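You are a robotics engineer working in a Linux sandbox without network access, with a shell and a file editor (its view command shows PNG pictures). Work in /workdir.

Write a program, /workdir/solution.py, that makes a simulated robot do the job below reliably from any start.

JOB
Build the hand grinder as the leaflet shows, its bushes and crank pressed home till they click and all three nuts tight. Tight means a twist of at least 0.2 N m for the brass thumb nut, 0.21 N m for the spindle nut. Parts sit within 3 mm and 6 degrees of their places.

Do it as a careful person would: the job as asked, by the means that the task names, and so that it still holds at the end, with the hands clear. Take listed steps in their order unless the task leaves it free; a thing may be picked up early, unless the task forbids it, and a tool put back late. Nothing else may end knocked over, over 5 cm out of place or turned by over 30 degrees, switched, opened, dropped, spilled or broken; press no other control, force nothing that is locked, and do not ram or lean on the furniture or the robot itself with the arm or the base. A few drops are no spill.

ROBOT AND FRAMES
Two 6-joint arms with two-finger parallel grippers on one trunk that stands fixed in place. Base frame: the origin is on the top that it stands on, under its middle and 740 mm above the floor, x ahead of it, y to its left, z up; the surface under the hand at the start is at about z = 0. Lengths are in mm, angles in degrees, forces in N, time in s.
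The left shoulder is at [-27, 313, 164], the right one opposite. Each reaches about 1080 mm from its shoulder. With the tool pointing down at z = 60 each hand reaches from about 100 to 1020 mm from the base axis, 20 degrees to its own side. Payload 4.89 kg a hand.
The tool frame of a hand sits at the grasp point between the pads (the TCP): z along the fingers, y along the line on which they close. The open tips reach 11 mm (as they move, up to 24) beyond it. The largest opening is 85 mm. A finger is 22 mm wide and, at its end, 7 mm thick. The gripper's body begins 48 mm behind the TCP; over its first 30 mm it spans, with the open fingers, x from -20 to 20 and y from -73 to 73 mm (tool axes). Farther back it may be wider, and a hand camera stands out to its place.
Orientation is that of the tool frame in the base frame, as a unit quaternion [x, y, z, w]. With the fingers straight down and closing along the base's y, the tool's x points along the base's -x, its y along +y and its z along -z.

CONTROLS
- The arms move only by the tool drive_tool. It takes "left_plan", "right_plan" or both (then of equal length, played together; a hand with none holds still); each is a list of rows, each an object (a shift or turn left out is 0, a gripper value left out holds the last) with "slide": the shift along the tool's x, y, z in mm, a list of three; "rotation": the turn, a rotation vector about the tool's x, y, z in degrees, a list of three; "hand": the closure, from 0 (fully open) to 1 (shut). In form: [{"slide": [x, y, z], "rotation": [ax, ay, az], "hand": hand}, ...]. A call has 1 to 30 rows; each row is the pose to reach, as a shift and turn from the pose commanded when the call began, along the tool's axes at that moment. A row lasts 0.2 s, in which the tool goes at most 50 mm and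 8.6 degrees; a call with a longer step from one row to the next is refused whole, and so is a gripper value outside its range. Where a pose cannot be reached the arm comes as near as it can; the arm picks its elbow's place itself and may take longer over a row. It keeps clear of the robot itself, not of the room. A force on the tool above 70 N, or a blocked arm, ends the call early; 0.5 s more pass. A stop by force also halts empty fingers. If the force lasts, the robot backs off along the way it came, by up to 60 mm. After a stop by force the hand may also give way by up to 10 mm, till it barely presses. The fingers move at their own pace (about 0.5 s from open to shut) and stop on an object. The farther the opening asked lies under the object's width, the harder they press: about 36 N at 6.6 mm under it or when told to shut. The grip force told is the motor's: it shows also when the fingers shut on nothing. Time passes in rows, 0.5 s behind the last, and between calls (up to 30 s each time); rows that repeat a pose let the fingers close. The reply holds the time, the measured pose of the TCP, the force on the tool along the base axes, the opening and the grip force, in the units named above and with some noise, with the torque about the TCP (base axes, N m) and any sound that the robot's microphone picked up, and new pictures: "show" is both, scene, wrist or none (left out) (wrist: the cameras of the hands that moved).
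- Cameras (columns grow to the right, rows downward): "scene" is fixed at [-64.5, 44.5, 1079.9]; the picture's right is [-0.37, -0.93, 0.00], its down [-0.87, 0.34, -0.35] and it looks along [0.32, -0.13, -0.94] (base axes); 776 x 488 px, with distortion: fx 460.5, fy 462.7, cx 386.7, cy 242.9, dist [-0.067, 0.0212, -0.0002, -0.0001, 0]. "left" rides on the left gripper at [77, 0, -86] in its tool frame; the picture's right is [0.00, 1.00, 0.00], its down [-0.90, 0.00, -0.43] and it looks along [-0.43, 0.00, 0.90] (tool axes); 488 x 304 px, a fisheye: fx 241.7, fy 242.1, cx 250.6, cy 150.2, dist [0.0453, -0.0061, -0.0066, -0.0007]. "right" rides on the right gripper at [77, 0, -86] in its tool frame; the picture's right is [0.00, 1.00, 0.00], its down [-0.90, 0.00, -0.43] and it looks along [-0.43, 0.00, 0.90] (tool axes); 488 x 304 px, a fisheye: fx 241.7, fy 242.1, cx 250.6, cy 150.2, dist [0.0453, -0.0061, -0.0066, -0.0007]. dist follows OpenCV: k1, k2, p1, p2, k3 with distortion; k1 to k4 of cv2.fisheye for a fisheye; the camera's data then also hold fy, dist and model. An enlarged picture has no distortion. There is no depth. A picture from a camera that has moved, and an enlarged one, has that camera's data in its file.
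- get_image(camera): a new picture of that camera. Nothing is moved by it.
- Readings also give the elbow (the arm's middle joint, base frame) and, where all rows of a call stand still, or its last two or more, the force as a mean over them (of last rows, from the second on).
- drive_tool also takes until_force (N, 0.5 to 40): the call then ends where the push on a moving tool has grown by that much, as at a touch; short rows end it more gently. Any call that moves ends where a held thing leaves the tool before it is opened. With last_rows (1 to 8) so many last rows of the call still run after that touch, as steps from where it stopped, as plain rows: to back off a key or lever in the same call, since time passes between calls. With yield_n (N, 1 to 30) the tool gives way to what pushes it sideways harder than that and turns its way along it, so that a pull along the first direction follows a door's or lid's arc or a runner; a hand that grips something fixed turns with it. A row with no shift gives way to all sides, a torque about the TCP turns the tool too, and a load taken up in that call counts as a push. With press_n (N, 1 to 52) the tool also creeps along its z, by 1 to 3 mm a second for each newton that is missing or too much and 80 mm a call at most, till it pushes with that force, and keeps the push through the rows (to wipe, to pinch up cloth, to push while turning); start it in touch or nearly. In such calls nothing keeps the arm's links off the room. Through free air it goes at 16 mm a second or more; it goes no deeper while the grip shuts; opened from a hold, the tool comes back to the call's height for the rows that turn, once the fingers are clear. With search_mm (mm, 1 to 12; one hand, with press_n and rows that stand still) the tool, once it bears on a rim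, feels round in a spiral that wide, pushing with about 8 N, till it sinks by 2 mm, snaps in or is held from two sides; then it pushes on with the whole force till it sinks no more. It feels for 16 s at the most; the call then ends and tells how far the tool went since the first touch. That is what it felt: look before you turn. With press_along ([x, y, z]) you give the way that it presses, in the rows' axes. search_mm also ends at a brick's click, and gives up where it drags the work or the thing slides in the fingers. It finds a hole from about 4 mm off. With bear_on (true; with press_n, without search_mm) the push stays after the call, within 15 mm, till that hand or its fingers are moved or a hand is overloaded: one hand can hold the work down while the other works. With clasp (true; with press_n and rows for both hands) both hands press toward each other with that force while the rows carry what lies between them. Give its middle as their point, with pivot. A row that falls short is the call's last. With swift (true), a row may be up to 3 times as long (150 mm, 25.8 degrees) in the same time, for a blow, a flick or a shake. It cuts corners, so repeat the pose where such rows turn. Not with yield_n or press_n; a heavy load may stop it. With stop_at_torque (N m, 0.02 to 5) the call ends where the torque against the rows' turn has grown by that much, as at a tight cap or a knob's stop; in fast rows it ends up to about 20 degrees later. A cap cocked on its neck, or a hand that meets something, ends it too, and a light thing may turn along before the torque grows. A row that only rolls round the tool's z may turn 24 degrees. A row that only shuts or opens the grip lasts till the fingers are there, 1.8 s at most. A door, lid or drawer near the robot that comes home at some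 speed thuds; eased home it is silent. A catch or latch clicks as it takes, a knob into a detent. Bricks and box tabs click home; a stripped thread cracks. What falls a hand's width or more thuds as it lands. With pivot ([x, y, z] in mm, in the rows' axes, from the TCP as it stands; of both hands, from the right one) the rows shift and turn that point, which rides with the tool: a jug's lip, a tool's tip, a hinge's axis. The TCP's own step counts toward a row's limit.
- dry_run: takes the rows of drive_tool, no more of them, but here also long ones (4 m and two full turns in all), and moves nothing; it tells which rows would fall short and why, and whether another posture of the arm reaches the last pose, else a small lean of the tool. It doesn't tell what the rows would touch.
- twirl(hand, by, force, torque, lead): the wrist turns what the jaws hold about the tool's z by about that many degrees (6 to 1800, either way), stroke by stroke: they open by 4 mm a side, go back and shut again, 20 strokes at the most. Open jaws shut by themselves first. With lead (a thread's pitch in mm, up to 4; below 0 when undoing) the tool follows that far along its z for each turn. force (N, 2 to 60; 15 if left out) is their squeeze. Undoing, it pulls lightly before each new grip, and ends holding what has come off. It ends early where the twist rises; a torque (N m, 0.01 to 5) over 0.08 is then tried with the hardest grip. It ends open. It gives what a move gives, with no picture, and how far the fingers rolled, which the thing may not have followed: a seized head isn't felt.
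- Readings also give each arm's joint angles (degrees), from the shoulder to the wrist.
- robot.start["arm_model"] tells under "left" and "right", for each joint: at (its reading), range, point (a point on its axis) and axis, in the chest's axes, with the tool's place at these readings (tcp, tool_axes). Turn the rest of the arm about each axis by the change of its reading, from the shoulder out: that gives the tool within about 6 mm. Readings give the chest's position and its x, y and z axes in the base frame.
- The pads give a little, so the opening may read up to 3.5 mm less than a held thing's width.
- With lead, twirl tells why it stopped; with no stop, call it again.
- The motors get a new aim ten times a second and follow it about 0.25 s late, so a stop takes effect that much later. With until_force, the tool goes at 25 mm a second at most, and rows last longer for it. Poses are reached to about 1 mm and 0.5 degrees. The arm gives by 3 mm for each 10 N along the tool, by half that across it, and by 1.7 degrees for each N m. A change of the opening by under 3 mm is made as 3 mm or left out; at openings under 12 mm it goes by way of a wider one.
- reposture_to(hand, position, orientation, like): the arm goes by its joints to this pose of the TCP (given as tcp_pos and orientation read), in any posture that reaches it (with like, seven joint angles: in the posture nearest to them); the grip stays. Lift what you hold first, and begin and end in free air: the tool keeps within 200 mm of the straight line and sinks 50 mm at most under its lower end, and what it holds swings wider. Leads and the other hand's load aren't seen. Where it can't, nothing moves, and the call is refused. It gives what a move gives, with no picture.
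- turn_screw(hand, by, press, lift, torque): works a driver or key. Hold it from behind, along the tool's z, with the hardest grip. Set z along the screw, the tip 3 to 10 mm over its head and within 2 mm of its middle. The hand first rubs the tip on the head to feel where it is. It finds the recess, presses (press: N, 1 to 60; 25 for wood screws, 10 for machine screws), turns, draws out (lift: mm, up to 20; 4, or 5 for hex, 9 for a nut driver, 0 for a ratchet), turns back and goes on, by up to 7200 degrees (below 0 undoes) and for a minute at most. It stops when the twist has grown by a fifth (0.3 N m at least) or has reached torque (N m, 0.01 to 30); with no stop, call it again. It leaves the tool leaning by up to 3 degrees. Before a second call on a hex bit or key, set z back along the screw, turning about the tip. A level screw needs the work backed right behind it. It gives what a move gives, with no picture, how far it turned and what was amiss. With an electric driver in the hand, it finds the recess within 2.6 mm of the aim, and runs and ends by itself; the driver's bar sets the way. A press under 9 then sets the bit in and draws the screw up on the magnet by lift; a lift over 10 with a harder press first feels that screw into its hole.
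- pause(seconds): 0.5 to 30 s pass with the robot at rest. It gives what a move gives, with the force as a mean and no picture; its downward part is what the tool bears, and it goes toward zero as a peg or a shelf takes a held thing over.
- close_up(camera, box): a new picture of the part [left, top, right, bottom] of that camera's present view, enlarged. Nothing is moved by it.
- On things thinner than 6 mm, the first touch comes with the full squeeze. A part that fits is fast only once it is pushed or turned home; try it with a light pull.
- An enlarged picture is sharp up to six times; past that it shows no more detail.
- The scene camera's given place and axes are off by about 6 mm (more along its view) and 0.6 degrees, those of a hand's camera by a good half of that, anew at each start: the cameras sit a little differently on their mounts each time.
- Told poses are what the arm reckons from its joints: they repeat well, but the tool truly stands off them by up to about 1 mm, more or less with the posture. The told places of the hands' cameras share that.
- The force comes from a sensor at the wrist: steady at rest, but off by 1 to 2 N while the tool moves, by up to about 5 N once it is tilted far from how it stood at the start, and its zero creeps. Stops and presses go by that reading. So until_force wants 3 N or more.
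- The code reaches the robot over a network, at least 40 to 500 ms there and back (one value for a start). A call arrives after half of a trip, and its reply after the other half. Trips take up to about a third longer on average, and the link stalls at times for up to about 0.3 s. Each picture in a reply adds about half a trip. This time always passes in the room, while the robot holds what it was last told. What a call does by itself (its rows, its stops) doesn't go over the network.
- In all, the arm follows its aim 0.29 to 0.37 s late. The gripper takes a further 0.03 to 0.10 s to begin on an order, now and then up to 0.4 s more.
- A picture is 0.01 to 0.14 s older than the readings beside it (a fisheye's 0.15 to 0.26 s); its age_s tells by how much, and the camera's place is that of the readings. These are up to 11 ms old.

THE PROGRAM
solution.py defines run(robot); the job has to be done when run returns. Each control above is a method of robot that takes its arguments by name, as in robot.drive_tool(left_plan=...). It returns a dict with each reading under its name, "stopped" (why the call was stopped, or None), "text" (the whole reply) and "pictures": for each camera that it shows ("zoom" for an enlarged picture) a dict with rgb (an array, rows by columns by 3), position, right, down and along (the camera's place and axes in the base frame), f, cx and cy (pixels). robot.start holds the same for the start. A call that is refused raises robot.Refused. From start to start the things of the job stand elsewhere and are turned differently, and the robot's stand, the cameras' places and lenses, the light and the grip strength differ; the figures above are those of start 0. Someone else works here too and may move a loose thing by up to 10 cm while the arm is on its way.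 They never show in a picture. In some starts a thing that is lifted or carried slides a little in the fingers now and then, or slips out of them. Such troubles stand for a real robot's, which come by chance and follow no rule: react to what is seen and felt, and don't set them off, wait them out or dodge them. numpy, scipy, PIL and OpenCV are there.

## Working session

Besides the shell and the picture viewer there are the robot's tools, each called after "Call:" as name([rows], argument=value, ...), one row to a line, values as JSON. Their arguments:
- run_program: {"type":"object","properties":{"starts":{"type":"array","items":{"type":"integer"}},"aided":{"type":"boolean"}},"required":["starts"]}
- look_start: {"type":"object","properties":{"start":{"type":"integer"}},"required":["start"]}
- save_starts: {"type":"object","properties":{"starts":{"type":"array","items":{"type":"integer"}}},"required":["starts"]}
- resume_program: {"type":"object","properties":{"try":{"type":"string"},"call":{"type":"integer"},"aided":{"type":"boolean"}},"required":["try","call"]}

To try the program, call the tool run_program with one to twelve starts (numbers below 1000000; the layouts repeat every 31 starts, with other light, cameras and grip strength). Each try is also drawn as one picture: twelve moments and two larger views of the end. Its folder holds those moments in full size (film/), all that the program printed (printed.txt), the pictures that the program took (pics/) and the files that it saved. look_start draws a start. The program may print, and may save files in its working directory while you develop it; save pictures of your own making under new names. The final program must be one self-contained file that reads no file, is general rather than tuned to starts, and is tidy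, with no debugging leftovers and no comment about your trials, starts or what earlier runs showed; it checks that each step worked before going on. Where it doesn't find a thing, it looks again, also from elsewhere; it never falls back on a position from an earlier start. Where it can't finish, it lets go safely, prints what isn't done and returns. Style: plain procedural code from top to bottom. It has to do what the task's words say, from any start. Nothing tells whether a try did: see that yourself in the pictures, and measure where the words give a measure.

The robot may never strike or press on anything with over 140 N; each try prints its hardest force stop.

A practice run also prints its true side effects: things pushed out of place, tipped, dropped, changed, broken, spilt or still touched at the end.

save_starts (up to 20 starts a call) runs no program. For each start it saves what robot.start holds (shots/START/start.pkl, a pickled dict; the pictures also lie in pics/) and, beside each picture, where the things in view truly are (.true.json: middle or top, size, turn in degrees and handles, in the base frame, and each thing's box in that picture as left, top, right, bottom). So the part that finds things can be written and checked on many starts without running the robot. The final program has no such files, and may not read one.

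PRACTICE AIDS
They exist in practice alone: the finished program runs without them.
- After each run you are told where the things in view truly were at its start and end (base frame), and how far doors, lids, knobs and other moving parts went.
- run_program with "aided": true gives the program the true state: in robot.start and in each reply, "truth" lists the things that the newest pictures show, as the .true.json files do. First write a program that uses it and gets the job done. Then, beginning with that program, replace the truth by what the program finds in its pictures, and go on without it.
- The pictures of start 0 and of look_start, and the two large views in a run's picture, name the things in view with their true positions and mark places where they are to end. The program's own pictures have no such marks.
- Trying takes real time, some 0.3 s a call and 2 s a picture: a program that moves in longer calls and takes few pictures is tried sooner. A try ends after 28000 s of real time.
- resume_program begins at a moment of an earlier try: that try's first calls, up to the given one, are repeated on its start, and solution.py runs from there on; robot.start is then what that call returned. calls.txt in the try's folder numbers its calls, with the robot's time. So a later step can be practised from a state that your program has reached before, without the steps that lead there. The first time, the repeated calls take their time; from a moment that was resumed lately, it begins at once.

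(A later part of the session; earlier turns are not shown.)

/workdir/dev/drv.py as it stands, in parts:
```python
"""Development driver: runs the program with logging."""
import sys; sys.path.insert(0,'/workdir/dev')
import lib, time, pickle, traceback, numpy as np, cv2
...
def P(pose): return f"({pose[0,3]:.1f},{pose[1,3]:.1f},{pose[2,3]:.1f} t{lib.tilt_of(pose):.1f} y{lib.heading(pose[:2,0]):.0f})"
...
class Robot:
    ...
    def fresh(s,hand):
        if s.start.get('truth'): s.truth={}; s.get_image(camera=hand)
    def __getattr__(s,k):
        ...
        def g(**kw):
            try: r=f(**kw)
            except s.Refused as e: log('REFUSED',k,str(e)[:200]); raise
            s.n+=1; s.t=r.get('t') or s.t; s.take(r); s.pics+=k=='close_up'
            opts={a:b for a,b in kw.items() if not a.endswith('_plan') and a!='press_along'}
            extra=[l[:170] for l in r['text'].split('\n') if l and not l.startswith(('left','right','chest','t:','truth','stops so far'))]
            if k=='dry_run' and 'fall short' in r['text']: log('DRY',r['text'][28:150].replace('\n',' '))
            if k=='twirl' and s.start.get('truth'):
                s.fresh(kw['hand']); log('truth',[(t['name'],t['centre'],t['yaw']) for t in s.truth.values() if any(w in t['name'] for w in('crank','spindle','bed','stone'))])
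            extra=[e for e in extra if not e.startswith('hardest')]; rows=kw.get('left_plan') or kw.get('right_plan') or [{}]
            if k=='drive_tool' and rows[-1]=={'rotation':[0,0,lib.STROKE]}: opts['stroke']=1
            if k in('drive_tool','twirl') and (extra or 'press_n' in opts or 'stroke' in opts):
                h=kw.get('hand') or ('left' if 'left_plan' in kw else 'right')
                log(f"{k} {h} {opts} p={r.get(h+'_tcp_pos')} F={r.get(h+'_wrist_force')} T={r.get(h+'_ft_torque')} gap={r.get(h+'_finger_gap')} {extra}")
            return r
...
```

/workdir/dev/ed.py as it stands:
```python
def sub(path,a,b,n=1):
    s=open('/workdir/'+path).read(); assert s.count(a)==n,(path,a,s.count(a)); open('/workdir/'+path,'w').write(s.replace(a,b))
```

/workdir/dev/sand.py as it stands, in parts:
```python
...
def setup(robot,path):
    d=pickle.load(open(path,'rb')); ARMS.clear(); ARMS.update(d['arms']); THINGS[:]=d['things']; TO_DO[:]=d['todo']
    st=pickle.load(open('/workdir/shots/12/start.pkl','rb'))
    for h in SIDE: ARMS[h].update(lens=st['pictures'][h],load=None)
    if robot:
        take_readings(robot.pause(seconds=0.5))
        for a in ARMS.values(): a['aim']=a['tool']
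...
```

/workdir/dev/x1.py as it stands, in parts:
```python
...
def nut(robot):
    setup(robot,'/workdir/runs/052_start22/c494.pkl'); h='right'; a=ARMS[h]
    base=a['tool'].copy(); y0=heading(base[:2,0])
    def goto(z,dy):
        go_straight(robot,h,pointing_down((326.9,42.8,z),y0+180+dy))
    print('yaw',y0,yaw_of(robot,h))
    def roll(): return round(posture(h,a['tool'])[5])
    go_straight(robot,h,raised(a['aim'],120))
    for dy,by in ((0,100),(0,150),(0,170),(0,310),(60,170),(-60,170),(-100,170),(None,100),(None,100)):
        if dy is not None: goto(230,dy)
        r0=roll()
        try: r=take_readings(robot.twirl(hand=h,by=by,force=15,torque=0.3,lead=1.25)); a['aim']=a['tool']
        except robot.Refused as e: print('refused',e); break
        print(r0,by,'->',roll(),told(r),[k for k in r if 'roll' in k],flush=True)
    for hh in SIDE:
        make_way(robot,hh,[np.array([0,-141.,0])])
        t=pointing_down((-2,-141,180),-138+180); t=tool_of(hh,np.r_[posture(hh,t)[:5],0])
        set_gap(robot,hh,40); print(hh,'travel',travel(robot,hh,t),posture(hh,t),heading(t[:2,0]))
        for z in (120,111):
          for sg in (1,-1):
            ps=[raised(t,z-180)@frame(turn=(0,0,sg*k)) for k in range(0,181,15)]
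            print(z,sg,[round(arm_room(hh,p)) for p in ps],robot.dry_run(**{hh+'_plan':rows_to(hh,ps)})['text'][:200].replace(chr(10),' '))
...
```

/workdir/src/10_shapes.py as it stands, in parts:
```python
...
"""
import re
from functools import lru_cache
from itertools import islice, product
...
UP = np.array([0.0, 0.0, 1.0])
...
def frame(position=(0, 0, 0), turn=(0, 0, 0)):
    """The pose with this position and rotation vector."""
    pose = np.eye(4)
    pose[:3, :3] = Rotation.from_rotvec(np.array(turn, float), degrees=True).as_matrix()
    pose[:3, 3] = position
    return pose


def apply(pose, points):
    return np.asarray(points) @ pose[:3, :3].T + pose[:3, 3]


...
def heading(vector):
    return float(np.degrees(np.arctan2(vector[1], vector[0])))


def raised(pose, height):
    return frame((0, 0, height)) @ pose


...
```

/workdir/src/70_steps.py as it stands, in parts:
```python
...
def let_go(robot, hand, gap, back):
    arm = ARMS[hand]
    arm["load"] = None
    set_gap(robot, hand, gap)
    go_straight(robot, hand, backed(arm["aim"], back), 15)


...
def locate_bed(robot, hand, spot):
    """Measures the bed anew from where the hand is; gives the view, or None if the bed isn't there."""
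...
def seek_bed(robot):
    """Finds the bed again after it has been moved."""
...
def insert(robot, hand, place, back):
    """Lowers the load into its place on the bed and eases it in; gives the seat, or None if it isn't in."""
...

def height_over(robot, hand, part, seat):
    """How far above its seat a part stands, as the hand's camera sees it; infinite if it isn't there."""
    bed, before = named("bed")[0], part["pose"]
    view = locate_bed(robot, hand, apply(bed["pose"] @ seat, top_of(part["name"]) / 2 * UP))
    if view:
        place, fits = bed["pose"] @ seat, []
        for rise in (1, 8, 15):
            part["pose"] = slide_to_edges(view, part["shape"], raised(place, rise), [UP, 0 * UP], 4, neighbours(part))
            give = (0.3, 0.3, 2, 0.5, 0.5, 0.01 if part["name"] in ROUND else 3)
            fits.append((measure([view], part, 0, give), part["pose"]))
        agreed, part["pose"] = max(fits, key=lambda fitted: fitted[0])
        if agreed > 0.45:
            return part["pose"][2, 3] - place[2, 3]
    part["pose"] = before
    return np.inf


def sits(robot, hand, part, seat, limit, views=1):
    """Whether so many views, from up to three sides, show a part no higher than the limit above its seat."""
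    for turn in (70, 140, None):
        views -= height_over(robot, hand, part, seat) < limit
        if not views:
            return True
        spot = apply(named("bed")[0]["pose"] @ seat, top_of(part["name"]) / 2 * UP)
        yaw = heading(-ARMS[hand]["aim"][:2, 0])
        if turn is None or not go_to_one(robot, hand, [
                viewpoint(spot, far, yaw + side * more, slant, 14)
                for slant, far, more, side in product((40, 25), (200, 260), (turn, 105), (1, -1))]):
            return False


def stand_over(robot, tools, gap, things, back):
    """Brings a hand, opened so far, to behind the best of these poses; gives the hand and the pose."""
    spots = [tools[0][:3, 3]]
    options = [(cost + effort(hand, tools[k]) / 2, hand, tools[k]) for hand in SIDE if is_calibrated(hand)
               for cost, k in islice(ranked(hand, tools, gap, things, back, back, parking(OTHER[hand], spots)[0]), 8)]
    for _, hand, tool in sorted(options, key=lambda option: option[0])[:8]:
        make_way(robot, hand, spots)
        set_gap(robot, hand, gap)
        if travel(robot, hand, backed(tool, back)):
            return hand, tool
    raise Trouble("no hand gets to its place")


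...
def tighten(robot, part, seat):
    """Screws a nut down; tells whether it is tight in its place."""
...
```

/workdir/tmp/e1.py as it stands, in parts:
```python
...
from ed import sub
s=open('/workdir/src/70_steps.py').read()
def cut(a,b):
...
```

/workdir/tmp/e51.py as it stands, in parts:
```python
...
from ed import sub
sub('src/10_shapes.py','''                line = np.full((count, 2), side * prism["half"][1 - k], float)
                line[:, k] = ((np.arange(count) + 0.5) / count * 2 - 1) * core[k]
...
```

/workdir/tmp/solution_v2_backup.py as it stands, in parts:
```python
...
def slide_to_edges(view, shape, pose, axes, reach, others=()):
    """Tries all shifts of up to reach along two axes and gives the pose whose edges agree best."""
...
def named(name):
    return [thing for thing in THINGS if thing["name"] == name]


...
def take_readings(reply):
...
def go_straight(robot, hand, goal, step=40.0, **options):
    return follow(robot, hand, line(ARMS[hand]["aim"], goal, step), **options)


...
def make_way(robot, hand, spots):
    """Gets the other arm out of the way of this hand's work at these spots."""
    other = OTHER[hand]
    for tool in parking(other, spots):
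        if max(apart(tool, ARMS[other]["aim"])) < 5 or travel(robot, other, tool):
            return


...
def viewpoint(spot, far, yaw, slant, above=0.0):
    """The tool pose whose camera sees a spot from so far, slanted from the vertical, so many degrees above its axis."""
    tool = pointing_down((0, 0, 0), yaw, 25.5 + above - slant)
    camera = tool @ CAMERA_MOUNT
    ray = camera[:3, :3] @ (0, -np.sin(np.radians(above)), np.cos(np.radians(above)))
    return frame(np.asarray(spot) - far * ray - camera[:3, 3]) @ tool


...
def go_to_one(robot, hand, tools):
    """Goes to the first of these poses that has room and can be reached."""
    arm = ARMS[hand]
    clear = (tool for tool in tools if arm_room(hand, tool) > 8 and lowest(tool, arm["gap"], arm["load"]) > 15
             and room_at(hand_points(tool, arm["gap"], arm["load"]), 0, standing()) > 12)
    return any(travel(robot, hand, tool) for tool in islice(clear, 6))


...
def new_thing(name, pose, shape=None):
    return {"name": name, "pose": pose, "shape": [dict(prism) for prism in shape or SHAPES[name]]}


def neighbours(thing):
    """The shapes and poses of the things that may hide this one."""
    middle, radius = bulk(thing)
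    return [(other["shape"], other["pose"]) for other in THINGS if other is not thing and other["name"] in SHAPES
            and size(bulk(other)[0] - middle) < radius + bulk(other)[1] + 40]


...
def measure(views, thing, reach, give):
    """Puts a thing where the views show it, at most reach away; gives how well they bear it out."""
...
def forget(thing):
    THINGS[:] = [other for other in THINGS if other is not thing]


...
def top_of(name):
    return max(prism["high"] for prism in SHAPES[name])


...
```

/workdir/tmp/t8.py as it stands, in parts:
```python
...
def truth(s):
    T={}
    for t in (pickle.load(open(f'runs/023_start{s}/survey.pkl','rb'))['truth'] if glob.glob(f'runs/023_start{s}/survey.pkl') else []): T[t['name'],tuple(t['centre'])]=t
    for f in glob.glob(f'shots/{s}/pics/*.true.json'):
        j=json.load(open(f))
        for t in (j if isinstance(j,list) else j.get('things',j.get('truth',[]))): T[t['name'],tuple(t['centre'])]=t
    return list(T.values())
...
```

```bash
cd /workdir; cat src/52_find.py
```

```text
# ------------------------------------------------------------------ telling things by colour and outline
# Hues are log ratios of red to green and of green to blue, taken against those of the bench.

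HUES = {"wood": (0, 0), "brown": (0.17, 0.03), "grey": (-0.13, -0.21), "green": (-0.55, 0.02), "orange": (0.27, 0.33),
        "yellow": (0.03, 0.55), "pink": (0.2, -0.24), "red": (0.7, -0.1), "blue": (-0.5, -0.6)}
LABELS = ["hidden", "shade", *HUES, "dark", "pale"]
PASSES_FOR = {
    "grey": {"grey": 1, "dark": 1, "pale": 1, "shade": 0},
    "dark": {"dark": 1, "grey": 0.7, "shade": 0.2},
    "pale": {"pale": 1, "grey": 0.9},
    "green": {"green": 1, "dark": 0},
    "orange": {"orange": 1, "brown": 0.1, "red": 0.3, "yellow": 0.1},
    "yellow": {"yellow": 1, "orange": 0.2, "wood": -0.6},
    "pink": {"pink": 1, "red": 0.3, "pale": 0.3, "brown": 0},
    "red": {"red": 1, "orange": 0.3, "pink": 0.3, "brown": 0},
    "wood": {"wood": 0.4, "brown": 0.5, "orange": 0.4},
}
WORTH = {colour: np.float32([{"hidden": 0, "wood": -1, "brown": -1, **passes}.get(label, -0.4) for label in LABELS])
         for colour, passes in PASSES_FOR.items()}
MAIN_COLOUR = {"bed": "green", "bridge": "green", "stone": "pink", "crank": "red", "drive gear": "yellow",
               "thumb nut": "yellow", "bush": "orange"}
# The ways a part can rest: its tilt, and its turn about its own axis before that.
RESTS = {
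    "bed": [(0, 0)], "bush": [(0, 0), (76, 0), (180, 0)], "pinion": [(0, 0), (98, 0)],
    "double gear": [(0, 0), (32, 0), (90, 0), (125, 0)], "drive gear": [(0, 0), (47, 0), (90, 0), (120, 0)],
    "pillar": [(0, 0), (90, 0)], "bridge": [(0, 0), (90, 90)], "flange": [(0, 0), (90, 0)],
    "thumb nut": [(0, 0), (90, 0), (180, 0)], "stone": [(0, 0), (90, 0)], "spindle nut": [(0, 0), (90, 0), (180, 0)],
    "tool rest": [(0, 0), (80, 0), (84, 90), (180, 0)],
    "crank": [(0, 0), (23, 0), (90, 87), (90, -87), (141, 180)],
}
ROUND = ("bush", "pinion", "double gear", "drive gear", "pillar", "flange", "thumb nut", "stone", "spindle nut")
RACK_TOP = 22.0


@lru_cache(maxsize=None)
def corners(half_x, half_y, corner, low, high):
    angles = (np.arange(16) + 0.5) * np.pi / 8
    out = np.c_[np.cos(angles), np.sin(angles)]
    ring = np.sign(out) * (half_x - corner, half_y - corner) + 1.01 * corner * out
    return np.vstack([at_height(ring, low), at_height(ring, high)])


def patches(view, shape, pose):
    """The colour and the outline in the picture of each prism of a shape, the farthest first."""
    local = inverse(view["pose"]) @ pose
    height = inverse(local)[2, 3]
    found = []
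    for prism in sorted(solids(shape), key=lambda prism: -abs(prism["low"] + prism["high"] - 2 * height)):
        points = apply(local, corners(*prism["half"], prism["corner"], prism["low"], prism["high"]) + (*prism["at"], 0))
        if points[:, 2].max() > 5:
            pixels = points[:, :2] / np.maximum(points[:, 2:], 5) * view["f"] + view["centre"]
            found.append((prism["colour"], cv2.convexHull(pixels.astype(np.float32))[:, 0]))
    return found


def fill(image, polygon, value, rim=0):
    polygon = np.rint(polygon * 8).astype(np.int32)
    cv2.fillConvexPoly(image, polygon, value, cv2.LINE_8, 3)
    if rim:
        cv2.polylines(image, [polygon], True, value, 2 * rim, cv2.LINE_8, 3)
    return image


def own_body(view):
    """Where the robot itself is in a view."""
    mask = np.zeros(view["rgb"].shape[:2], np.uint8)
    for shape, pose in view["blockers"]:
        for _, polygon in patches(view, shape, pose):
            fill(mask, polygon, 1, int(view["f"] / 40))
    for *middle, radius in view["balls"]:
        if apply(inverse(view["pose"]), middle)[2] > radius + 15:
            rim = middle + (radius + 15) * BALL
            fill(mask, cv2.convexHull(project(view, rim).astype(np.float32))[:, 0], 1)
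    return mask > 0


def read_colours(view):
    """Gives each pixel of a view a label, and tells how much redder than the bench it is."""
    light = np.log(view["smooth"] + 6)
    tone = np.dstack([-np.diff(light, axis=2), light.mean(2)])
    robot, small = own_body(view), tone[2::4, 2::4]
    rows, columns = np.mgrid[2:tone.shape[0]:4, 2:tone.shape[1]:4]
    ahead = on_level(view, np.c_[columns.ravel(), rows.ravel()], 0)[:, 0].reshape(rows.shape)
    bench = (ahead > -60) & (ahead < 680) & (small[..., 2] > 3.8) & ~robot[2::4, 2::4]
    woods = ARMS[view["hand"]]["woods"]
    woods += [np.median(small[bench], axis=0)] if bench.sum() > 500 else []
    wood = usual = np.float32(np.median(woods or [(0.16, 0.25, 4.9)], axis=0))
    for blur in (0, 0, 0, 18, 14):
        like = bench[..., None] * np.exp(-((small - wood)[..., :2] ** 2).sum(2, keepdims=True) / 0.07 ** 2)
        wood = whole = ((small * like).sum((0, 1)) + 20 * usual) / (like.sum() + 20)
        if blur:
            wood = ((cv2.GaussianBlur(small * like, (0, 0), blur) + 0.02 * whole)
                    / (cv2.GaussianBlur(like, (0, 0), blur)[..., None] + 0.02))
    view["redness"] = (tone - whole) @ np.float32([1, 0.4, 0])
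    tone -= cv2.resize(wood, tone.shape[1::-1])
    hues = np.float32(list(HUES.values()))
    label = (2 + (tone[..., :2] @ hues.T - (hues ** 2).sum(1) / 2).argmax(2)).astype(np.uint8)
    grey, plain, light = label == LABELS.index("grey"), label <= LABELS.index("brown"), tone[..., 2]
    label[plain & (light < -0.7)] = LABELS.index("shade")
    label[grey & (light < -0.45) | plain & (light < -1.1)] = LABELS.index("dark")
    label[grey & (light > 0.15) | plain & (light > 0.45)] = LABELS.index("pale")
    label[(tone[..., 0] < -0.11) & (tone[..., 1] > 0) & (light > 0.08) & plain] = LABELS.index("yellow")
    view["label"] = label * ~robot
    return view


def explain(views, things, least=0.0):
    """Strikes from the views' labels what these things account for with at least this worth."""
    for view in views:
        for thing in things:
            far = size(bulk(thing)[0] - view["pose"][:3, 3])
            for colour, polygon in patches(view, thing["shape"], thing["pose"]):
                if (polygon.max(0) > 0).all() and (polygon.min(0) < view["left"].shape[::-1]).all():
                    mask = fill(np.zeros_like(view["left"]), polygon, 1, int(view["slack"] * view["f"] / far) + 2) > 0
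                    if colour in WORTH:
                        mask &= WORTH[colour][view["left"]] >= least
                    view["left"][mask] = 0


def unexplained(views, things, least=0.0):
    """Starts each view's labels afresh, without those of these things."""
    for view in views:
        view["left"] = view["label"].copy()
    explain(views, things, least)


def likeness(view, shape, pose, shifts, cell):
    """For each shift of a shape, the area that the view bears out less what it denies; and the shape's area there."""
    middle = apply(pose, [*shape[0]["at"], shape[0]["high"]])
    depth = apply(inverse(view["pose"]), middle)[2]
    pixels = project(view, middle + np.vstack([np.zeros(3), np.eye(3)]))
    if depth < 40 or np.abs(pixels[0] - np.array(view["left"].shape[::-1]) / 2).max() > 0.6 * max(view["left"].shape):
        return np.zeros(len(shifts)), 1.0
    parts = patches(view, shape, pose)
    spread = np.vstack([polygon for _, polygon in parts])
    cell *= max(1, np.ptp(spread, axis=0).max() * depth / view["f"] / 110)
    scale = depth / view["f"] / cell
    moves = shifts @ (pixels[1:] - pixels[0]) * scale
    slack = round(view["slack"] / cell)
    margin, low = int(np.abs(moves).max()) + slack + 2, np.floor(spread.min(0) * scale) - 4
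    extent = (np.ceil(spread.max(0) * scale) + 5 - low).astype(int)
    colours = list(dict.fromkeys(colour for colour, _ in parts))
    drawn = np.zeros(extent[::-1], np.uint8)
    for colour, polygon in parts:
        middle = polygon.mean(0)
        inward = 0.5 / np.maximum(np.hypot(*(polygon - middle).T)[:, None], 1e-6)
        fill(drawn, polygon * scale - (polygon - middle) * inward - low, 1 + colours.index(colour))
    rim = (cv2.dilate(drawn, np.ones((7, 7))) > 0) & (cv2.dilate(drawn, np.ones((3, 3))) == 0)
    label = cv2.warpAffine(view["left"], np.c_[np.eye(2) * scale, margin - low], tuple(extent + 2 * margin),
                           flags=cv2.INTER_NEAREST)
    worth = [WORTH[colour] for colour in colours]
    layers = [(values, drawn == 1 + k) for k, values in enumerate(worth)]
    layers.append((-np.float32(np.max(worth, axis=0) > 0.6), rim))
    scores = sum(cv2.matchTemplate(values[label], np.float32(mask), cv2.TM_CCORR) for values, mask in layers)
    scores = 0.85 * cv2.dilate(scores, np.ones((2 * slack + 1,) * 2)) + 0.15 * scores
    return sample(scores, (moves + margin)[None])[0] * cell ** 2, np.count_nonzero(drawn) * cell ** 2


@lru_cache(maxsize=None)
def shift_grid(reach, heights, step):
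    steps = np.arange(-int(reach / step), int(reach / step) + 1) * step
    return np.array([(x, y, z) for z in heights for x in steps for y in steps if np.hypot(x, y) <= reach])


def compare(views, name, pose, reach, heights=(0,), cell=1.2):
    """A guess at a part, shifted to where it agrees best with the views, and how sure the best two views make it."""
    shifts = shift_grid(round(reach), heights, cell)
    scores, areas = zip(*[likeness(view, SHAPES[name], pose, shifts, cell) for view in views])
    best = sum(scores).argmax()
    shares = sorted(score[best] / area for score, area in zip(scores, areas) if score.any())
    return {"name": name, "pose": frame(shifts[best]) @ pose, "score": sum(scores)[best],
            "sure": np.mean(shares[-2:] or 0) + min(shares + [0]) / 2}


def turned_to_fit(views, guess, axes, angles, heights=(0,)):
    """Turns a guess about its middle for as long as it gets better."""
    guess = compare(views, guess["name"], guess["pose"], 4, heights)
    for angle in angles:
        middle = apply(guess["pose"], part_skin(guess["name"]).mean(0))
        for axis in axes:
            turns = [frame(middle, side * angle * np.array(axis)) @ frame(-middle) for side in (-1, 1)]
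            guess = max([guess] + [compare(views, guess["name"], turn @ guess["pose"], 4, heights) for turn in turns],
                        key=lambda guess: guess["score"])
    return guess


def resting(name, tilt, spin):
    """The pose of a part that rests on the bench in this way, with its middle over the origin."""
    pose = frame(turn=(0, tilt, 0)) @ frame(turn=(0, 0, spin))
    points = apply(pose, part_skin(name))
    return frame(-np.r_[points[:, :2].mean(0), points[:, 2].min()]) @ pose


@lru_cache(maxsize=None)
def resting_poses(name):
    """All the poses in which a part may rest over the origin, and the height of its middle in each."""
    poses = []
    for tilt, spin in RESTS[name]:
        for yaw in range(0, 360, 360 if name in ROUND and tilt % 180 == 0 else 20):
            poses.append(frame(turn=(0, 0, yaw)) @ resting(name, tilt, spin))
    return [(pose, apply(pose, part_skin(name))[:, 2].mean()) for pose in poses]


@lru_cache(maxsize=None)
def blob_areas(name):
    """The least and the greatest area that a part's blob may have."""
    areas = [cv2.contourArea(cv2.convexHull(np.float32(part_skin(name)[:, axes]))) for axes in ([0, 1], [0, 2], [1, 2])]
    return 0.3 * min(areas), 1.7 * max(areas)


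def blobs(views, colour):
    """The patches of a colour in the views, as area, view and middle, the largest first."""
    found = []
    for view in views:
        mask = cv2.morphologyEx(np.uint8(WORTH[colour][view["left"]] > 0.6), cv2.MORPH_CLOSE, np.ones((5, 5)))
        _, _, stats, middles = cv2.connectedComponentsWithStats(mask)
        pixel = apply(inverse(view["pose"]), on_level(view, middles, 20))[:, 2] / view["f"]
        areas = stats[:, cv2.CC_STAT_AREA] * pixel ** 2
        found += [(area, view, middle) for area, middle in zip(areas[1:], middles[1:]) if area > 100]
    return sorted(found, key=lambda blob: -blob[0])


def floors(spot, *but):
    """The heights of the level faces that may bear a part at a spot."""
    return [0.0] + [thing["pose"][2, 3] + thing["shape"][0]["high"] for thing in standing(*but)
                    if thing["name"] in ("rack", "bed", "bridge", "stone", "flange") and thing["pose"][2, 2] > 0.99
                    and flat_distance(thing["shape"][0], apply(inverse(thing["pose"]), spot)[:2]) < 20]


def levels(spot, *but):
    """The heights at which a part may rest or lean at a spot."""
    return tuple(range(0, int(min(1.5 * max(floors(spot, *but)), 30)) + 1, 2))


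def underside(name, pose):
    return apply(pose, part_skin(name))[:, 2].min()


def grounded(name, pose):
    return raised(pose, -underside(name, pose))


def merit(guess):
    """A guess's score, with a preference for upright parts."""
    return guess["score"] - 0.08 * abs(guess["score"]) * (guess["pose"][2, 2] < 0.99)


def recognise(views, area, view, middle, names):
    """The part, and its pose, that best accounts for a blob."""
    heights = levels(on_level(view, middle, 20)[0])
    guesses = [compare([view], name, frame(on_level(view, middle, height + heights[-1] / 2)[0] * (1, 1, 0)) @ pose,
                       area ** 0.5 / 4 + 3 + heights[-1] / 4 + 35 * (name == "bed"), heights[::5], 2.4)
               for name in names for pose, height in resting_poses(name)]
    guesses.sort(key=lambda guess: -guess["score"])
    if guesses[0]["sure"] < 0.25:
        return guesses[0]
    likely = guesses[:8]
    for name in names:
        likely += [guess for guess in guesses if guess["name"] == name and guess["pose"][2, 2] > 0.99][:2]
    guesses = [compare(views, guess["name"], grounded(guess["name"], guess["pose"]), 14 + heights[-1] / 2, heights, 1.8)
               for guess in likely]
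    guesses.sort(key=merit, reverse=True)
    best = guesses[:3 if guesses[0]["sure"] > 0.2 else 1]
    return max((turned_to_fit(views, guess, [UP], (10, 5, 2)) for guess in best), key=merit)


def find_parts(views, names, within):
    """The parts of these names that the views' labels still show, at places for which within is true."""
    found = []
    for colour in dict.fromkeys([*MAIN_COLOUR.values(), "grey"]):
        kinds = [name for name in names if MAIN_COLOUR.get(name, "grey") == colour]
        for area, view, middle in blobs(views, colour) if kinds else ():
            fitting = [name for name in kinds if blob_areas(name)[0] < area < blob_areas(name)[1]]
            around = cv2.getRectSubPix(WORTH[colour][view["left"]], (9 + int(area ** 0.5 / 2),) * 2, tuple(middle))
            if fitting and (around > 0.6).sum() > 12 and within(on_level(view, middle, 20)[0]):
                guess = recognise(views, area, view, middle, fitting)
                thing = {**new_thing(guess["name"], guess["pose"]), "sure": guess["sure"]}
                if guess["sure"] > 0.4 and within(bulk(thing)[0]):
                    found.append(thing)
                    explain(views, [thing])
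    return found
```

```bash
cd /workdir; cat > tmp/e2.py <<'EOF'
import sys; sys.path.insert(0,'/workdir/dev')
from ed import sub
s=open('/workdir/src/70_steps.py').read()
def cut(a,b):
    i=s.index(a); return s[i:s.index(b,i)]
sub('src/10_shapes.py','import re\n','')
sub('src/70_steps.py',cut('def height_over','def stand_over'),'''def height_over(robot, hand, part, seat):
    """How far above its seat a part stands in the hand's view; infinite if it isn't there, nan if the bed isn't."""
    bed, before = named("bed")[0], part["pose"]
    view = locate_bed(robot, hand, apply(bed["pose"] @ seat, top_of(part["name"]) / 2 * UP))
    if not view:
        return np.nan
    place, fits = bed["pose"] @ seat, []
    for rise in (1, 8, 15):
        part["pose"] = slide_to_edges(view, part["shape"], raised(place, rise), [UP, 0 * UP], 4, neighbours(part))
        give = (0.3, 0.3, 2, 0.5, 0.5, 0.01 if part["name"] in ROUND else 3)
        fits.append((measure([view], part, 0, give), part["pose"]))
    agreed, pose = max(fits, key=lambda fitted: fitted[0])
    part["pose"] = pose if agreed > 0.45 else before
    return pose[2, 3] - place[2, 3] if agreed > 0.45 else np.inf


def sits(robot, hand, part, seat, limit, views=1):
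    """Whether so many views, from up to three sides, show a part no higher than the limit above its seat."""
    heights = np.zeros(0)
    for turn in (70, 140, 70, 140, None):
        heights = np.append(heights, height_over(robot, hand, part, seat))
        if (heights < limit).sum() == views:
            return True
        if len(heights) == 2 and np.isnan(heights).all():
            seek_bed(robot)
            make_way(robot, hand, [named("bed")[0]["pose"][:3, 3]])
        spot = apply(named("bed")[0]["pose"] @ seat, top_of(part["name"]) / 2 * UP)
        yaw = heading(-ARMS[hand]["aim"][:2, 0])
        if turn is None or (~np.isnan(heights)).sum() == 3 or not go_to_one(robot, hand, [
                viewpoint(spot, far, yaw + side * more, slant, 14)
                for slant, far, more, side in product((40, 25), (200, 260), (turn, 105), (1, -1))]):
            return False


''')
sub('dev/drv.py',"if k=='drive_tool' and rows[-1]=={'rotation':[0,0,lib.STROKE]}: opts['stroke']=1","if k=='drive_tool' and list(rows[-1])==['rotation']: opts['stroke']=rows[-1]['rotation'][2]")
EOF
python tmp/e2.py; cat > dev/x2.py <<'EOF'
from sand import *
def yaw_of(robot,h):
    robot.fresh(h); return [(t['name'][:9],t['centre'],t['yaw']) for t in robot.truth.values() if ('thumb' in t['name'] and t['centre'][1]>0) or 'bed' in t['name']]
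def main(robot):
    setup(robot,'/workdir/runs/052_start22/c494.pkl'); h='right'; a=ARMS[h]
    bed=named('bed')[0]; seat=frame((-92,0,80.8),(0,0,165))
    for t in named('thumb nut'): forget(t)
    part=new_thing('thumb nut',bed['pose']@seat); part['sure']=1; THINGS.append(part)
    print('start',yaw_of(robot,h))
    for back in (300,190,215):
        r=take_readings(robot.twirl(hand=h,by=-back,force=40,lead=-1.25)); a['aim']=a['tool']
        let_go(robot,h,36,40); print('undone',r['text'][-120:].replace('\n',' '),yaw_of(robot,h))
        print(lib.tighten(robot,part,seat),yaw_of(robot,h),robot.n,flush=True)
        go_straight(robot,h,frame(part['pose'][:3,3]*(1,1,0)+(0,0,112.8)-a['aim'][:3,3])@a['aim'],5,until_force=8)
    let_go(robot,h,36,40)
    true=bed['pose']
    for mv in (frame((15,15,0),(0,0,10)),frame((-30,20,0),(0,0,-20))):
        bed['pose']=true@mv
        try: print('sits',lib.sits(robot,h,part,seat,2.5),P(bed['pose']),P(true),flush=True)
        except Trouble as e: print(e)
EOF
printf "import sys; sys.path.insert(0,'/workdir/dev')\nimport drv,x2\ndef run(robot): drv.run(robot,x2.main)\n" > solution.py; python -c "import sys; sys.path.insert(0,'dev'); import lib"
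```

```text
(no output)
```

Call:
resume_program(try="052_start22", call=541, aided=true)

```text
start 22: the program ran to its end; ended at 1804 s after 202 calls; force stops 0; side effects: none; picture: runs/056_start22/film.png
truly, at the start (base frame, mm): grinder bed middle [311.0, -48.0, 49.0], turned -94.0 degrees; drive gear middle [355.0, 377.0, 46.0], turned 26.0 degrees; double gear middle [490.0, 256.0, 34.0], turned -150.0 degrees; pinion spindle middle [109.0, 118.0, 56.0], turned 67.0 degrees; spacer pillar middle [450.0, -260.0, 50.0], turned -87.0 degrees; spacer pillar middle [453.0, -315.0, 50.0], turned -87.0 degrees; bridge bar middle [420.0, -92.0, 5.0], turned -91.0 degrees; steel flange middle [52.0, -196.0, 4.0], turned -80.0 degrees; small grindstone middle [156.0, -101.0, 8.0], turned 101.0 degrees; steel flange middle [181.0, -231.0, 4.0], turned -103.0 degrees; tool rest middle [292.0, -217.0, 42.0], turned 27.0 degrees; bronze bush middle [479.0, -109.0, 11.0], turned -40.0 degrees; bronze bush middle [190.0, 245.0, 11.0], turned 125.0 degrees; bronze bush middle [230.0, 166.0, 11.0], turned 164.0 degrees; brass thumb nut middle [257.0, -463.0, 7.0], turned -36.0 degrees; brass thumb nut middle [361.0, -248.0, 7.0], turned -177.0 degrees
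truly, at the end (base frame, mm): grinder bed middle [310.0, -48.0, 49.0], turned -94.0 degrees; drive gear middle [322.0, -3.0, 66.0], turned -82.0 degrees; double gear middle [319.0, -48.0, 54.0], turned 138.0 degrees; pinion spindle middle [316.0, -94.0, 76.0], turned 123.0 degrees; spacer pillar middle [312.0, -140.0, 43.0], turned -47.0 degrees; spacer pillar middle [326.0, 43.0, 43.0], turned -32.0 degrees; bridge bar middle [319.0, -49.0, 76.0], turned -94.0 degrees; steel flange middle [52.0, -196.0, 4.0], turned -80.0 degrees; small grindstone middle [156.0, -101.0, 8.0], turned 101.0 degrees; steel flange middle [181.0, -231.0, 4.0], turned -103.0 degrees; tool rest middle [292.0, -217.0, 42.0], turned 27.0 degrees; brass thumb nut middle [326.0, 43.0, 88.0], turned 4.0 degrees; brass thumb nut middle [312.0, -140.0, 88.0], turned 161.0 degrees; spindle nut middle [253.0, -379.0, 8.0], turned 178.0 degrees; hand crank middle [461.0, -449.0, 50.0], turned 93.0 degrees; gear block middle [388.0, 232.0, 12.0], turned -89.0 degrees
start [('grinder b', [310.0, -48.0, 49.0], -94.0), ('brass thu', [327.0, 43.0, 88.0], -1.0)]
undone on: [-0.0, 0.0, 164.1] chest axes: [[1.0, 0.0, 0.0], [0.0, 1.0, 0.0], [0.0, 0.0, 1.0]] fingers rolled: -300.0 strokes: 4 [('grinder b', [310.0, -48.0, 49.0], -94.0), ('brass thu', [326.0, 43.0, 89.0], -165.0)]
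True [('grinder b', [310.0, -48.0, 49.0], -94.0), ('brass thu', [326.0, 43.0, 88.0], 1.0)] 62
undone on: [-0.0, 0.0, 164.1] chest axes: [[1.0, 0.0, 0.0], [0.0, 1.0, 0.0], [0.0, 0.0, 1.0]] fingers rolled: -190.0 strokes: 4 [('grinder b', [310.0, -48.0, 49.0], -94.0), ('brass thu', [326.0, 43.0, 89.0], -178.0)]
True [('grinder b', [310.0, -48.0, 49.0], -94.0), ('brass thu', [326.0, 43.0, 88.0], 4.0)] 106
undone on: [-0.0, 0.0, 164.1] chest axes: [[1.0, 0.0, 0.0], [0.0, 1.0, 0.0], [0.0, 0.0, 1.0]] fingers rolled: -215.0 strokes: 4 [('grinder b', [310.0, -48.0, 49.0], -94.0), ('brass thu', [326.0, 43.0, 89.0], -146.0)]
True [('grinder b', [310.0, -48.0, 49.0], -94.0), ('brass thu', [326.0, 43.0, 88.0], 4.0)] 156
sits True (318.4,-48.9,-0.0 t0.0 y-94) (318.3,-48.9,-0.1 t0.0 y-95)
sits True (318.3,-48.9,-0.1 t0.0 y-95) (318.3,-48.9,-0.1 t0.0 y-95)
todo 7 robot 1803s real 331s cpu 14s pics 18
```

```bash
cd /workdir; cut -c1-210 runs/056_start22/log.txt | sed -e 's/drive_tool right//' | awk 'NR<45 || NR>88'
```

```text
[4 1399s] truth [('grinder bed', [310.0, -48.0, 49.0], -94.0), ('pinion spindle', [316.0, -95.0, 76.0], 123.0), ('small grindstone', [156.0, -101.0, 8.0], 101.0), ('spindle nut', [253.0, -379.0, 8.0], 178.0), (
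[4 1399s] twirl right {'hand': 'right', 'by': -300, 'force': 40, 'lead': -1.25} p=[326.0, 42.6, 112.0] F=[-0.5, -1.2, -0.5] T=[0.17, -0.07, -0.03] gap=40.5 ['fingers rolled: -300.0', 'strokes: 4'] 
[7 1402s] tighten(thumb nut(327.5,42.4,80.7 t0.0 y70)s1.00 (-92.0,0.0,80.8 t0.0 y165)) 
[11 1407s]   measure(1views bed(319.5,-49.2,0.0 t0.0 y-95)s0.85 0 [6]) -> 0.78 (318.9,-48.9,-0.1 t0.0 y-95)  
[11 1407s]   measure(1views thumb nut(326.8,42.7,81.0 t0.0 y70)s1.00 0 [6]) -> 0.88 (326.6,42.7,81.0 t0.0 y70)  
[11 1407s]   measure(1views thumb nut(326.8,42.7,84.7 t0.0 y70)s1.00 0 [6]) -> 0.88 (326.6,42.6,81.3 t0.0 y70)  
[11 1407s]   measure(1views thumb nut(326.8,42.7,94.0 t0.0 y70)s1.00 0 [6]) -> 0.36 (326.7,42.6,93.3 t0.0 y70)  
[12 1407s]  height_over(right thumb nut(327.5,42.4,80.7 t0.0 y70)s1.00 (-92.0,0.0,80.8 t0.0 y165)) -> 0.29 true[326.0, 43.0, 89.0] tilt0 yaw-165.0 z[82.0, 96.0]  
[15 1427s]   truth [('grinder bed', [310.0, -48.0, 49.0], -94.0), ('pinion spindle', [316.0, -95.0, 76.0], 123.0), ('small grindstone', [156.0, -101.0, 8.0], 101.0), ('spindle nut', [253.0, -379.0, 8.0], 178.0)
[15 1427s]   twirl right {'hand': 'right', 'by': 346.88847161790727, 'force': 15, 'torque': 0.26, 'lead': 1.25} p=[326.0, 42.9, 112.8] F=[-0.2, -0.9, 0.3] T=[0.16, -0.02, -0.03] gap=40.5 ['fingers rolled: 154.0
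[15 1427s]  twirl_down(right 112.30 15) -> True   
[19 1437s]    {'stroke': 6.0} p=[326.0, 43.2, 112.6] F=[-0.5, -0.9, 0.1] T=[0.18, -0.11, 0.15] gap=26.7 [] 
[20 1439s]    {'stroke': 6.0} p=[326.0, 43.2, 112.6] F=[0.0, -0.9, -0.2] T=[0.16, -0.05, 0.09] gap=26.7 [] 
[21 1440s]    {'stroke': 6.0} p=[326.1, 43.3, 112.6] F=[0.2, -1.2, 0.5] T=[0.2, -0.04, 0.06] gap=26.5 [] 
[22 1442s]    {'stroke': 6.0} p=[326.1, 43.4, 112.6] F=[0.5, -1.5, -0.3] T=[0.26, 0.06, 0.23] gap=26.5 [] 
[23 1443s]    {'stroke': 6.0} p=[326.0, 42.9, 112.6] F=[-0.2, -1.8, 0.2] T=[0.23, 0.12, 0.15] gap=26.7 [] 
[27 1450s]    {'stroke': 6.0} p=[326.0, 43.1, 112.7] F=[-0.7, -1.0, 0.9] T=[0.11, -0.09, 0.19] gap=26.7 [] 
[28 1452s]    {'stroke': 6.0} p=[326.0, 43.1, 112.7] F=[-0.5, -1.4, 0.2] T=[0.21, -0.09, 0.09] gap=26.7 [] 
[29 1453s]    {'stroke': 6.0} p=[326.0, 43.1, 112.7] F=[0.0, -0.8, 0.4] T=[0.11, -0.03, 0.02] gap=26.5 [] 
[30 1454s]    {'stroke': 6.0} p=[326.0, 43.2, 112.7] F=[-0.2, -1.1, 0.5] T=[0.25, 0.05, 0.21] gap=26.5 [] 
[31 1456s]    {'stroke': 6.0} p=[326.1, 43.2, 112.6] F=[0.2, -1.6, 0.2] T=[0.13, -0.11, 0.23] gap=26.7 [] 
[35 1463s]    {'stroke': 6.0} p=[325.7, 43.3, 112.7] F=[-0.3, -1.0, 0.2] T=[0.15, -0.04, 0.17] gap=26.7 [] 
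[36 1464s]    {'stroke': 6.0} p=[325.8, 43.4, 112.7] F=[0.4, -1.0, 0.0] T=[0.18, -0.02, 0.11] gap=26.7 [] 
[37 1466s]    {'stroke': 6.0} p=[325.8, 43.0, 112.7] F=[-0.7, -1.4, 0.8] T=[0.14, 0.02, -0.04] gap=26.5 [] 
[38 1467s]    {'stroke': 6.0} p=[325.9, 43.1, 112.7] F=[-0.2, -1.1, 0.1] T=[0.16, -0.18, 0.2] gap=26.0 [] 
[39 1469s]    {'stroke': 6.0} p=[325.9, 43.2, 112.7] F=[-0.1, -1.0, -0.1] T=[0.11, -0.14, 0.31] gap=26.7 [] 
[43 1476s]    {'stroke': 6.0} p=[325.9, 43.3, 112.7] F=[-0.4, -0.7, 0.0] T=[0.14, -0.06, 0.21] gap=26.7 [] 
[44 1477s]    {'stroke': 6.0} p=[325.9, 43.4, 112.7] F=[-0.5, -0.9, 0.1] T=[0.15, -0.12, 0.11] gap=26.7 [] 
[45 1479s]    {'stroke': 6.0} p=[325.8, 42.9, 112.7] F=[-0.5, -2.8, -0.2] T=[0.21, -0.04, -0.1] gap=26.5 [] 
[46 1480s]    {'stroke': 6.0} p=[325.9, 43.1, 112.8] F=[-0.7, -1.8, 0.2] T=[0.15, -0.09, 0.21] gap=26.0 [] 
[47 1482s]    {'stroke': 6.0} p=[325.9, 43.2, 112.8] F=[0.6, -0.9, 0.2] T=[0.22, 0.12, 0.22] gap=26.7 [] 
[51 1489s]    {'stroke': 6.0} p=[325.8, 43.4, 112.7] F=[0.1, -1.1, -0.1] T=[0.23, -0.07, 0.21] gap=26.7 [] 
[52 1490s]    {'stroke': 6.0} p=[325.9, 42.9, 112.7] F=[-0.6, -1.3, -0.3] T=[0.21, -0.1, 0.12] gap=26.7 [] 
[53 1492s]    {'stroke': 6.0} p=[325.9, 43.0, 112.7] F=[-0.4, -0.8, 0.1] T=[0.11, -0.07, 0.03] gap=26.5 [] 
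[54 1493s]    {'stroke': 6.0} p=[325.9, 43.0, 112.7] F=[0.0, -0.7, -0.1] T=[0.13, -0.05, 0.16] gap=26.0 [] 
[55 1495s]    {'stroke': 6.0} p=[325.9, 43.1, 112.7] F=[0.1, -1.2, 0.3] T=[0.17, -0.02, 0.34] gap=26.5 [] 
[57 1496s]  wrench(right (326.0,42.9,112.8 t180.0 y-80) 26.60 112.30) -> True [('grinder bed', [310.0, -48.0, 49.0], -94.0), ('pinion spindle', [316.0, -95.0, 76.0], 123.0), ('small grindstone', [156.0, -101.0,
[60 1500s]    measure(1views bed(318.9,-48.9,0.0 t0.0 y-95)s0.85 0 [6]) -> 0.81 (318.3,-48.7,-0.1 t0.0 y-95)  
[60 1500s]    measure(1views thumb nut(326.1,42.9,80.4 t0.0 y70)s1.00 0 [6]) -> 0.91 (326.0,42.9,80.2 t0.1 y70)  
[60 1500s]    measure(1views thumb nut(326.1,42.9,90.0 t0.0 y70)s1.00 0 [6]) -> 0.44 (326.2,43.0,90.2 t0.1 y70)  
[60 1500s]    measure(1views thumb nut(326.1,42.9,91.7 t0.0 y70)s1.00 0 [6]) -> 0.45 (326.2,42.9,90.8 t0.1 y70)  
[61 1500s]   height_over(right thumb nut(326.6,42.7,81.0 t0.0 y70)s1.00 (-92.0,0.0,80.8 t0.0 y165)) -> -0.51 true[326.0, 43.0, 88.0] tilt0 yaw1.0 z[81.0, 95.0]  
[61 1500s] tighten -> True   
[65 1536s] truth [('grinder bed', [310.0, -48.0, 49.0], -94.0), ('pinion spindle', [316.0, -95.0, 76.0], 123.0), ('small grindstone', [156.0, -101.0, 8.0], 101.0), ('spindle nut', [253.0, -379.0, 8.0], 178.0), 
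[126 1692s]    {'stroke': 6.0} p=[326.1, 43.4, 112.9] F=[0.2, -0.8, 0.1] T=[0.16, -0.06, 0.15] gap=26.7 [] 
[127 1693s]    {'stroke': 6.0} p=[326.2, 43.3, 113.1] F=[-0.2, -1.2, -0.2] T=[0.2, -0.1, 0.09] gap=26.7 [] 
[128 1694s]    {'stroke': 6.0} p=[326.2, 43.3, 113.1] F=[-0.2, -1.8, 0.2] T=[0.21, -0.15, 0.12] gap=26.0 [] 
[132 1702s]    {'stroke': 6.0} p=[326.0, 43.4, 113.1] F=[0.2, -0.8, -0.1] T=[0.25, 0.13, 0.25] gap=26.5 [] 
[133 1703s]    {'stroke': 6.0} p=[326.1, 43.3, 113.1] F=[0.0, 1.4, 0.1] T=[0.28, -0.09, 0.29] gap=26.7 [] 
[134 1704s]    {'stroke': 6.0} p=[326.0, 43.2, 113.1] F=[-0.3, -1.1, 0.5] T=[0.12, -0.04, 0.24] gap=26.7 [] 
[135 1706s]    {'stroke': 6.0} p=[326.1, 43.2, 113.1] F=[0.4, -1.5, 0.2] T=[0.31, 0.06, 0.11] gap=26.7 [] 
[136 1707s]    {'stroke': 6.0} p=[326.2, 43.2, 113.1] F=[0.1, -1.2, 0.3] T=[0.19, -0.03, 0.06] gap=26.5 [] 
[140 1714s]    {'stroke': 6.0} p=[325.9, 43.3, 113.2] F=[0.0, -1.4, 0.1] T=[0.23, -0.14, 0.17] gap=26.0 [] 
[141 1716s]    {'stroke': 6.0} p=[326.0, 43.4, 113.2] F=[0.2, -0.8, -0.1] T=[0.17, -0.05, 0.29] gap=26.5 [] 
[142 1718s]    {'stroke': 6.0} p=[326.0, 43.4, 113.2] F=[0.4, -0.8, 0.3] T=[0.16, -0.02, 0.23] gap=26.7 [] 
[143 1719s]    {'stroke': 6.0} p=[326.1, 43.4, 113.2] F=[0.2, -1.0, 0.1] T=[0.17, -0.07, 0.15] gap=26.7 [] 
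[144 1720s]    {'stroke': 6.0} p=[326.1, 43.4, 113.2] F=[0.1, -1.2, 0.4] T=[0.19, -0.1, 0.07] gap=26.7 [] 
[148 1727s]    {'stroke': 6.0} p=[325.9, 43.5, 113.1] F=[-0.8, -1.7, 2.2] T=[0.23, -0.09, 0.13] gap=26.0 [] 
[149 1729s]    {'stroke': 6.0} p=[325.8, 43.1, 113.0] F=[-0.6, -2.0, 0.1] T=[0.04, -0.26, 0.33] gap=26.5 [] 
[151 1730s]  wrench(right (326.1,43.2,112.9 t180.0 y-95) 26.60 112.30) -> True [('grinder bed', [310.0, -48.0, 49.0], -94.0), ('pinion spindle', [316.0, -94.0, 76.0], 123.0), ('small grindstone', [156.0, -101.0
[154 1734s]    measure(1views bed(318.2,-48.8,0.0 t0.0 y-95)s0.85 0 [6]) -> 0.83 (318.3,-48.9,-0.1 t0.0 y-95)  
[154 1734s]    measure(1views thumb nut(325.9,42.8,79.7 t0.0 y70)s1.00 0 [6]) -> 0.90 (325.8,42.8,79.9 t0.1 y70)  
[154 1734s]    measure(1views thumb nut(325.9,42.8,90.0 t0.0 y70)s1.00 0 [6]) -> 0.47 (325.9,42.9,90.1 t0.0 y70)  
[154 1734s]    measure(1views thumb nut(325.9,42.8,91.7 t0.0 y70)s1.00 0 [6]) -> 0.48 (325.8,42.8,90.4 t0.0 y70)  
[155 1734s]   height_over(right thumb nut(325.8,42.9,80.7 t0.1 y70)s1.00 (-92.0,0.0,80.8 t0.0 y165)) -> -0.73 true[326.0, 43.0, 88.0] tilt0 yaw4.0 z[81.0, 95.0]  
[155 1734s] tighten -> True   
[160 1740s]   measure(1views bed(332.0,-65.1,0.0 t0.0 y-85)s0.85 0 [6]) -> 0.25 (332.1,-65.8,-0.0 t0.0 y-85)  
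[160 1740s]   measure(1views bed(332.0,-65.1,0.0 t0.0 y-85)s0.85 14 [6]) -> 0.33 (323.5,-54.7,0.1 t0.0 y-85)  
[161 1740s]  height_over(right thumb nut(325.8,42.8,79.9 t0.1 y70)s1.00 (-92.0,0.0,80.8 t0.0 y165)) -> nan true[326.0, 43.0, 88.0] tilt0 yaw4.0 z[81.0, 95.0]  
[164 1745s]   measure(1views bed(332.0,-65.1,0.0 t0.0 y-85)s0.85 0 [6]) -> 0.27 (332.1,-65.0,-0.1 t0.0 y-85)  
[164 1745s]   measure(1views bed(332.0,-65.1,0.0 t0.0 y-85)s0.85 14 [6]) -> 0.28 (324.5,-55.6,-0.1 t0.0 y-85)  
[165 1745s]  height_over(right thumb nut(325.8,42.8,79.9 t0.1 y70)s1.00 (-92.0,0.0,80.8 t0.0 y165)) -> nan true[326.0, 43.0, 88.0] tilt0 yaw4.0 z[81.0, 95.0]  
[165 1745s]  seek_bed() 
[176 1763s]   watch(80pts 380) -> 3views   
[176 1763s]   find_bed(3views) -> bed(319.0,-50.1,-0.0 t0.0 y-93)s0.58   
[176 1763s]   measure(3views bed(319.0,-50.1,-0.0 t0.0 y-93)s0.85 6 [6]) -> 0.70 (318.4,-48.3,0.1 t0.0 y-94)  
[176 1763s]  seek_bed -> None   
[179 1770s]   measure(1views bed(318.4,-48.3,0.0 t0.0 y-94)s0.85 0 [6]) -> 0.86 (318.4,-48.9,-0.0 t0.0 y-94)  
[179 1770s]   measure(1views thumb nut(325.6,42.8,79.8 t0.0 y71)s1.00 0 [6]) -> 0.78 (325.7,42.8,80.3 t0.1 y71)  
[179 1770s]   measure(1views thumb nut(325.6,42.8,84.8 t0.0 y71)s1.00 0 [6]) -> 0.78 (325.7,42.7,82.1 t0.1 y71)  
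[179 1770s]   measure(1views thumb nut(325.6,42.8,91.8 t0.0 y71)s1.00 0 [6]) -> 0.56 (325.8,42.6,89.3 t0.4 y71)  
[180 1770s]  height_over(right thumb nut(325.8,42.8,79.9 t0.1 y70)s1.00 (-92.0,0.0,80.8 t0.0 y165)) -> 1.30 true[326.0, 43.0, 88.0] tilt0 yaw4.0 z[81.0, 95.0]  
[181 1770s]   measure(1views bed(340.7,-20.7,0.0 t0.0 y-115)s0.85 0 [6]) -> 0.22 (340.7,-21.2,-0.0 t0.0 y-114)  
[181 1770s]   measure(1views bed(340.7,-20.7,0.0 t0.0 y-115)s0.85 14 [6]) -> 0.25 (333.2,-9.0,-0.0 t0.0 y-115)  
[182 1770s]  height_over(right thumb nut(325.7,42.7,82.1 t0.1 y71)s1.00 (-92.0,0.0,80.8 t0.0 y165)) -> nan true[326.0, 43.0, 88.0] tilt0 yaw4.0 z[81.0, 95.0]  
[185 1776s]   measure(1views bed(340.7,-20.7,0.0 t0.0 y-115)s0.85 0 [6]) -> 0.24 (340.6,-20.6,-0.0 t0.0 y-114)  
[185 1776s]   measure(1views bed(340.7,-20.7,0.0 t0.0 y-115)s0.85 14 [6]) -> 0.25 (330.8,-21.8,0.0 t0.0 y-115)  
[186 1776s]  height_over(right thumb nut(325.7,42.7,82.1 t0.1 y71)s1.00 (-92.0,0.0,80.8 t0.0 y165)) -> nan true[326.0, 43.0, 88.0] tilt0 yaw4.0 z[81.0, 95.0]  
[186 1776s]  seek_bed() 
[198 1796s]   watch(80pts 380) -> 3views   
[198 1796s]   find_bed(3views) -> bed(319.1,-48.4,-0.0 t0.0 y-93)s0.59   
[198 1796s]   measure(3views bed(319.1,-48.4,-0.0 t0.0 y-93)s0.85 6 [6]) -> 0.75 (318.7,-48.8,0.1 t0.0 y-94)  
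[198 1796s]  seek_bed -> None   
[201 1803s]   measure(1views bed(318.7,-48.8,0.0 t0.0 y-94)s0.85 0 [6]) -> 0.87 (318.3,-48.9,-0.1 t0.0 y-95)  
[201 1803s]   measure(1views thumb nut(325.6,42.8,79.7 t0.0 y70)s1.00 0 [6]) -> 0.82 (325.7,42.8,80.0 t0.1 y70)  
[201 1803s]   measure(1views thumb nut(325.6,42.8,84.7 t0.0 y70)s1.00 0 [6]) -> 0.80 (325.5,42.7,81.8 t0.1 y70)  
[201 1803s]   measure(1views thumb nut(325.6,42.8,91.7 t0.0 y70)s1.00 0 [6]) -> 0.58 (325.5,42.7,89.1 t0.3 y70)  
[202 1803s]  height_over(right thumb nut(325.7,42.7,82.1 t0.1 y71)s1.00 (-92.0,0.0,80.8 t0.0 y165)) -> -0.72 true[326.0, 43.0, 88.0] tilt0 yaw4.0 z[81.0, 95.0]  
```

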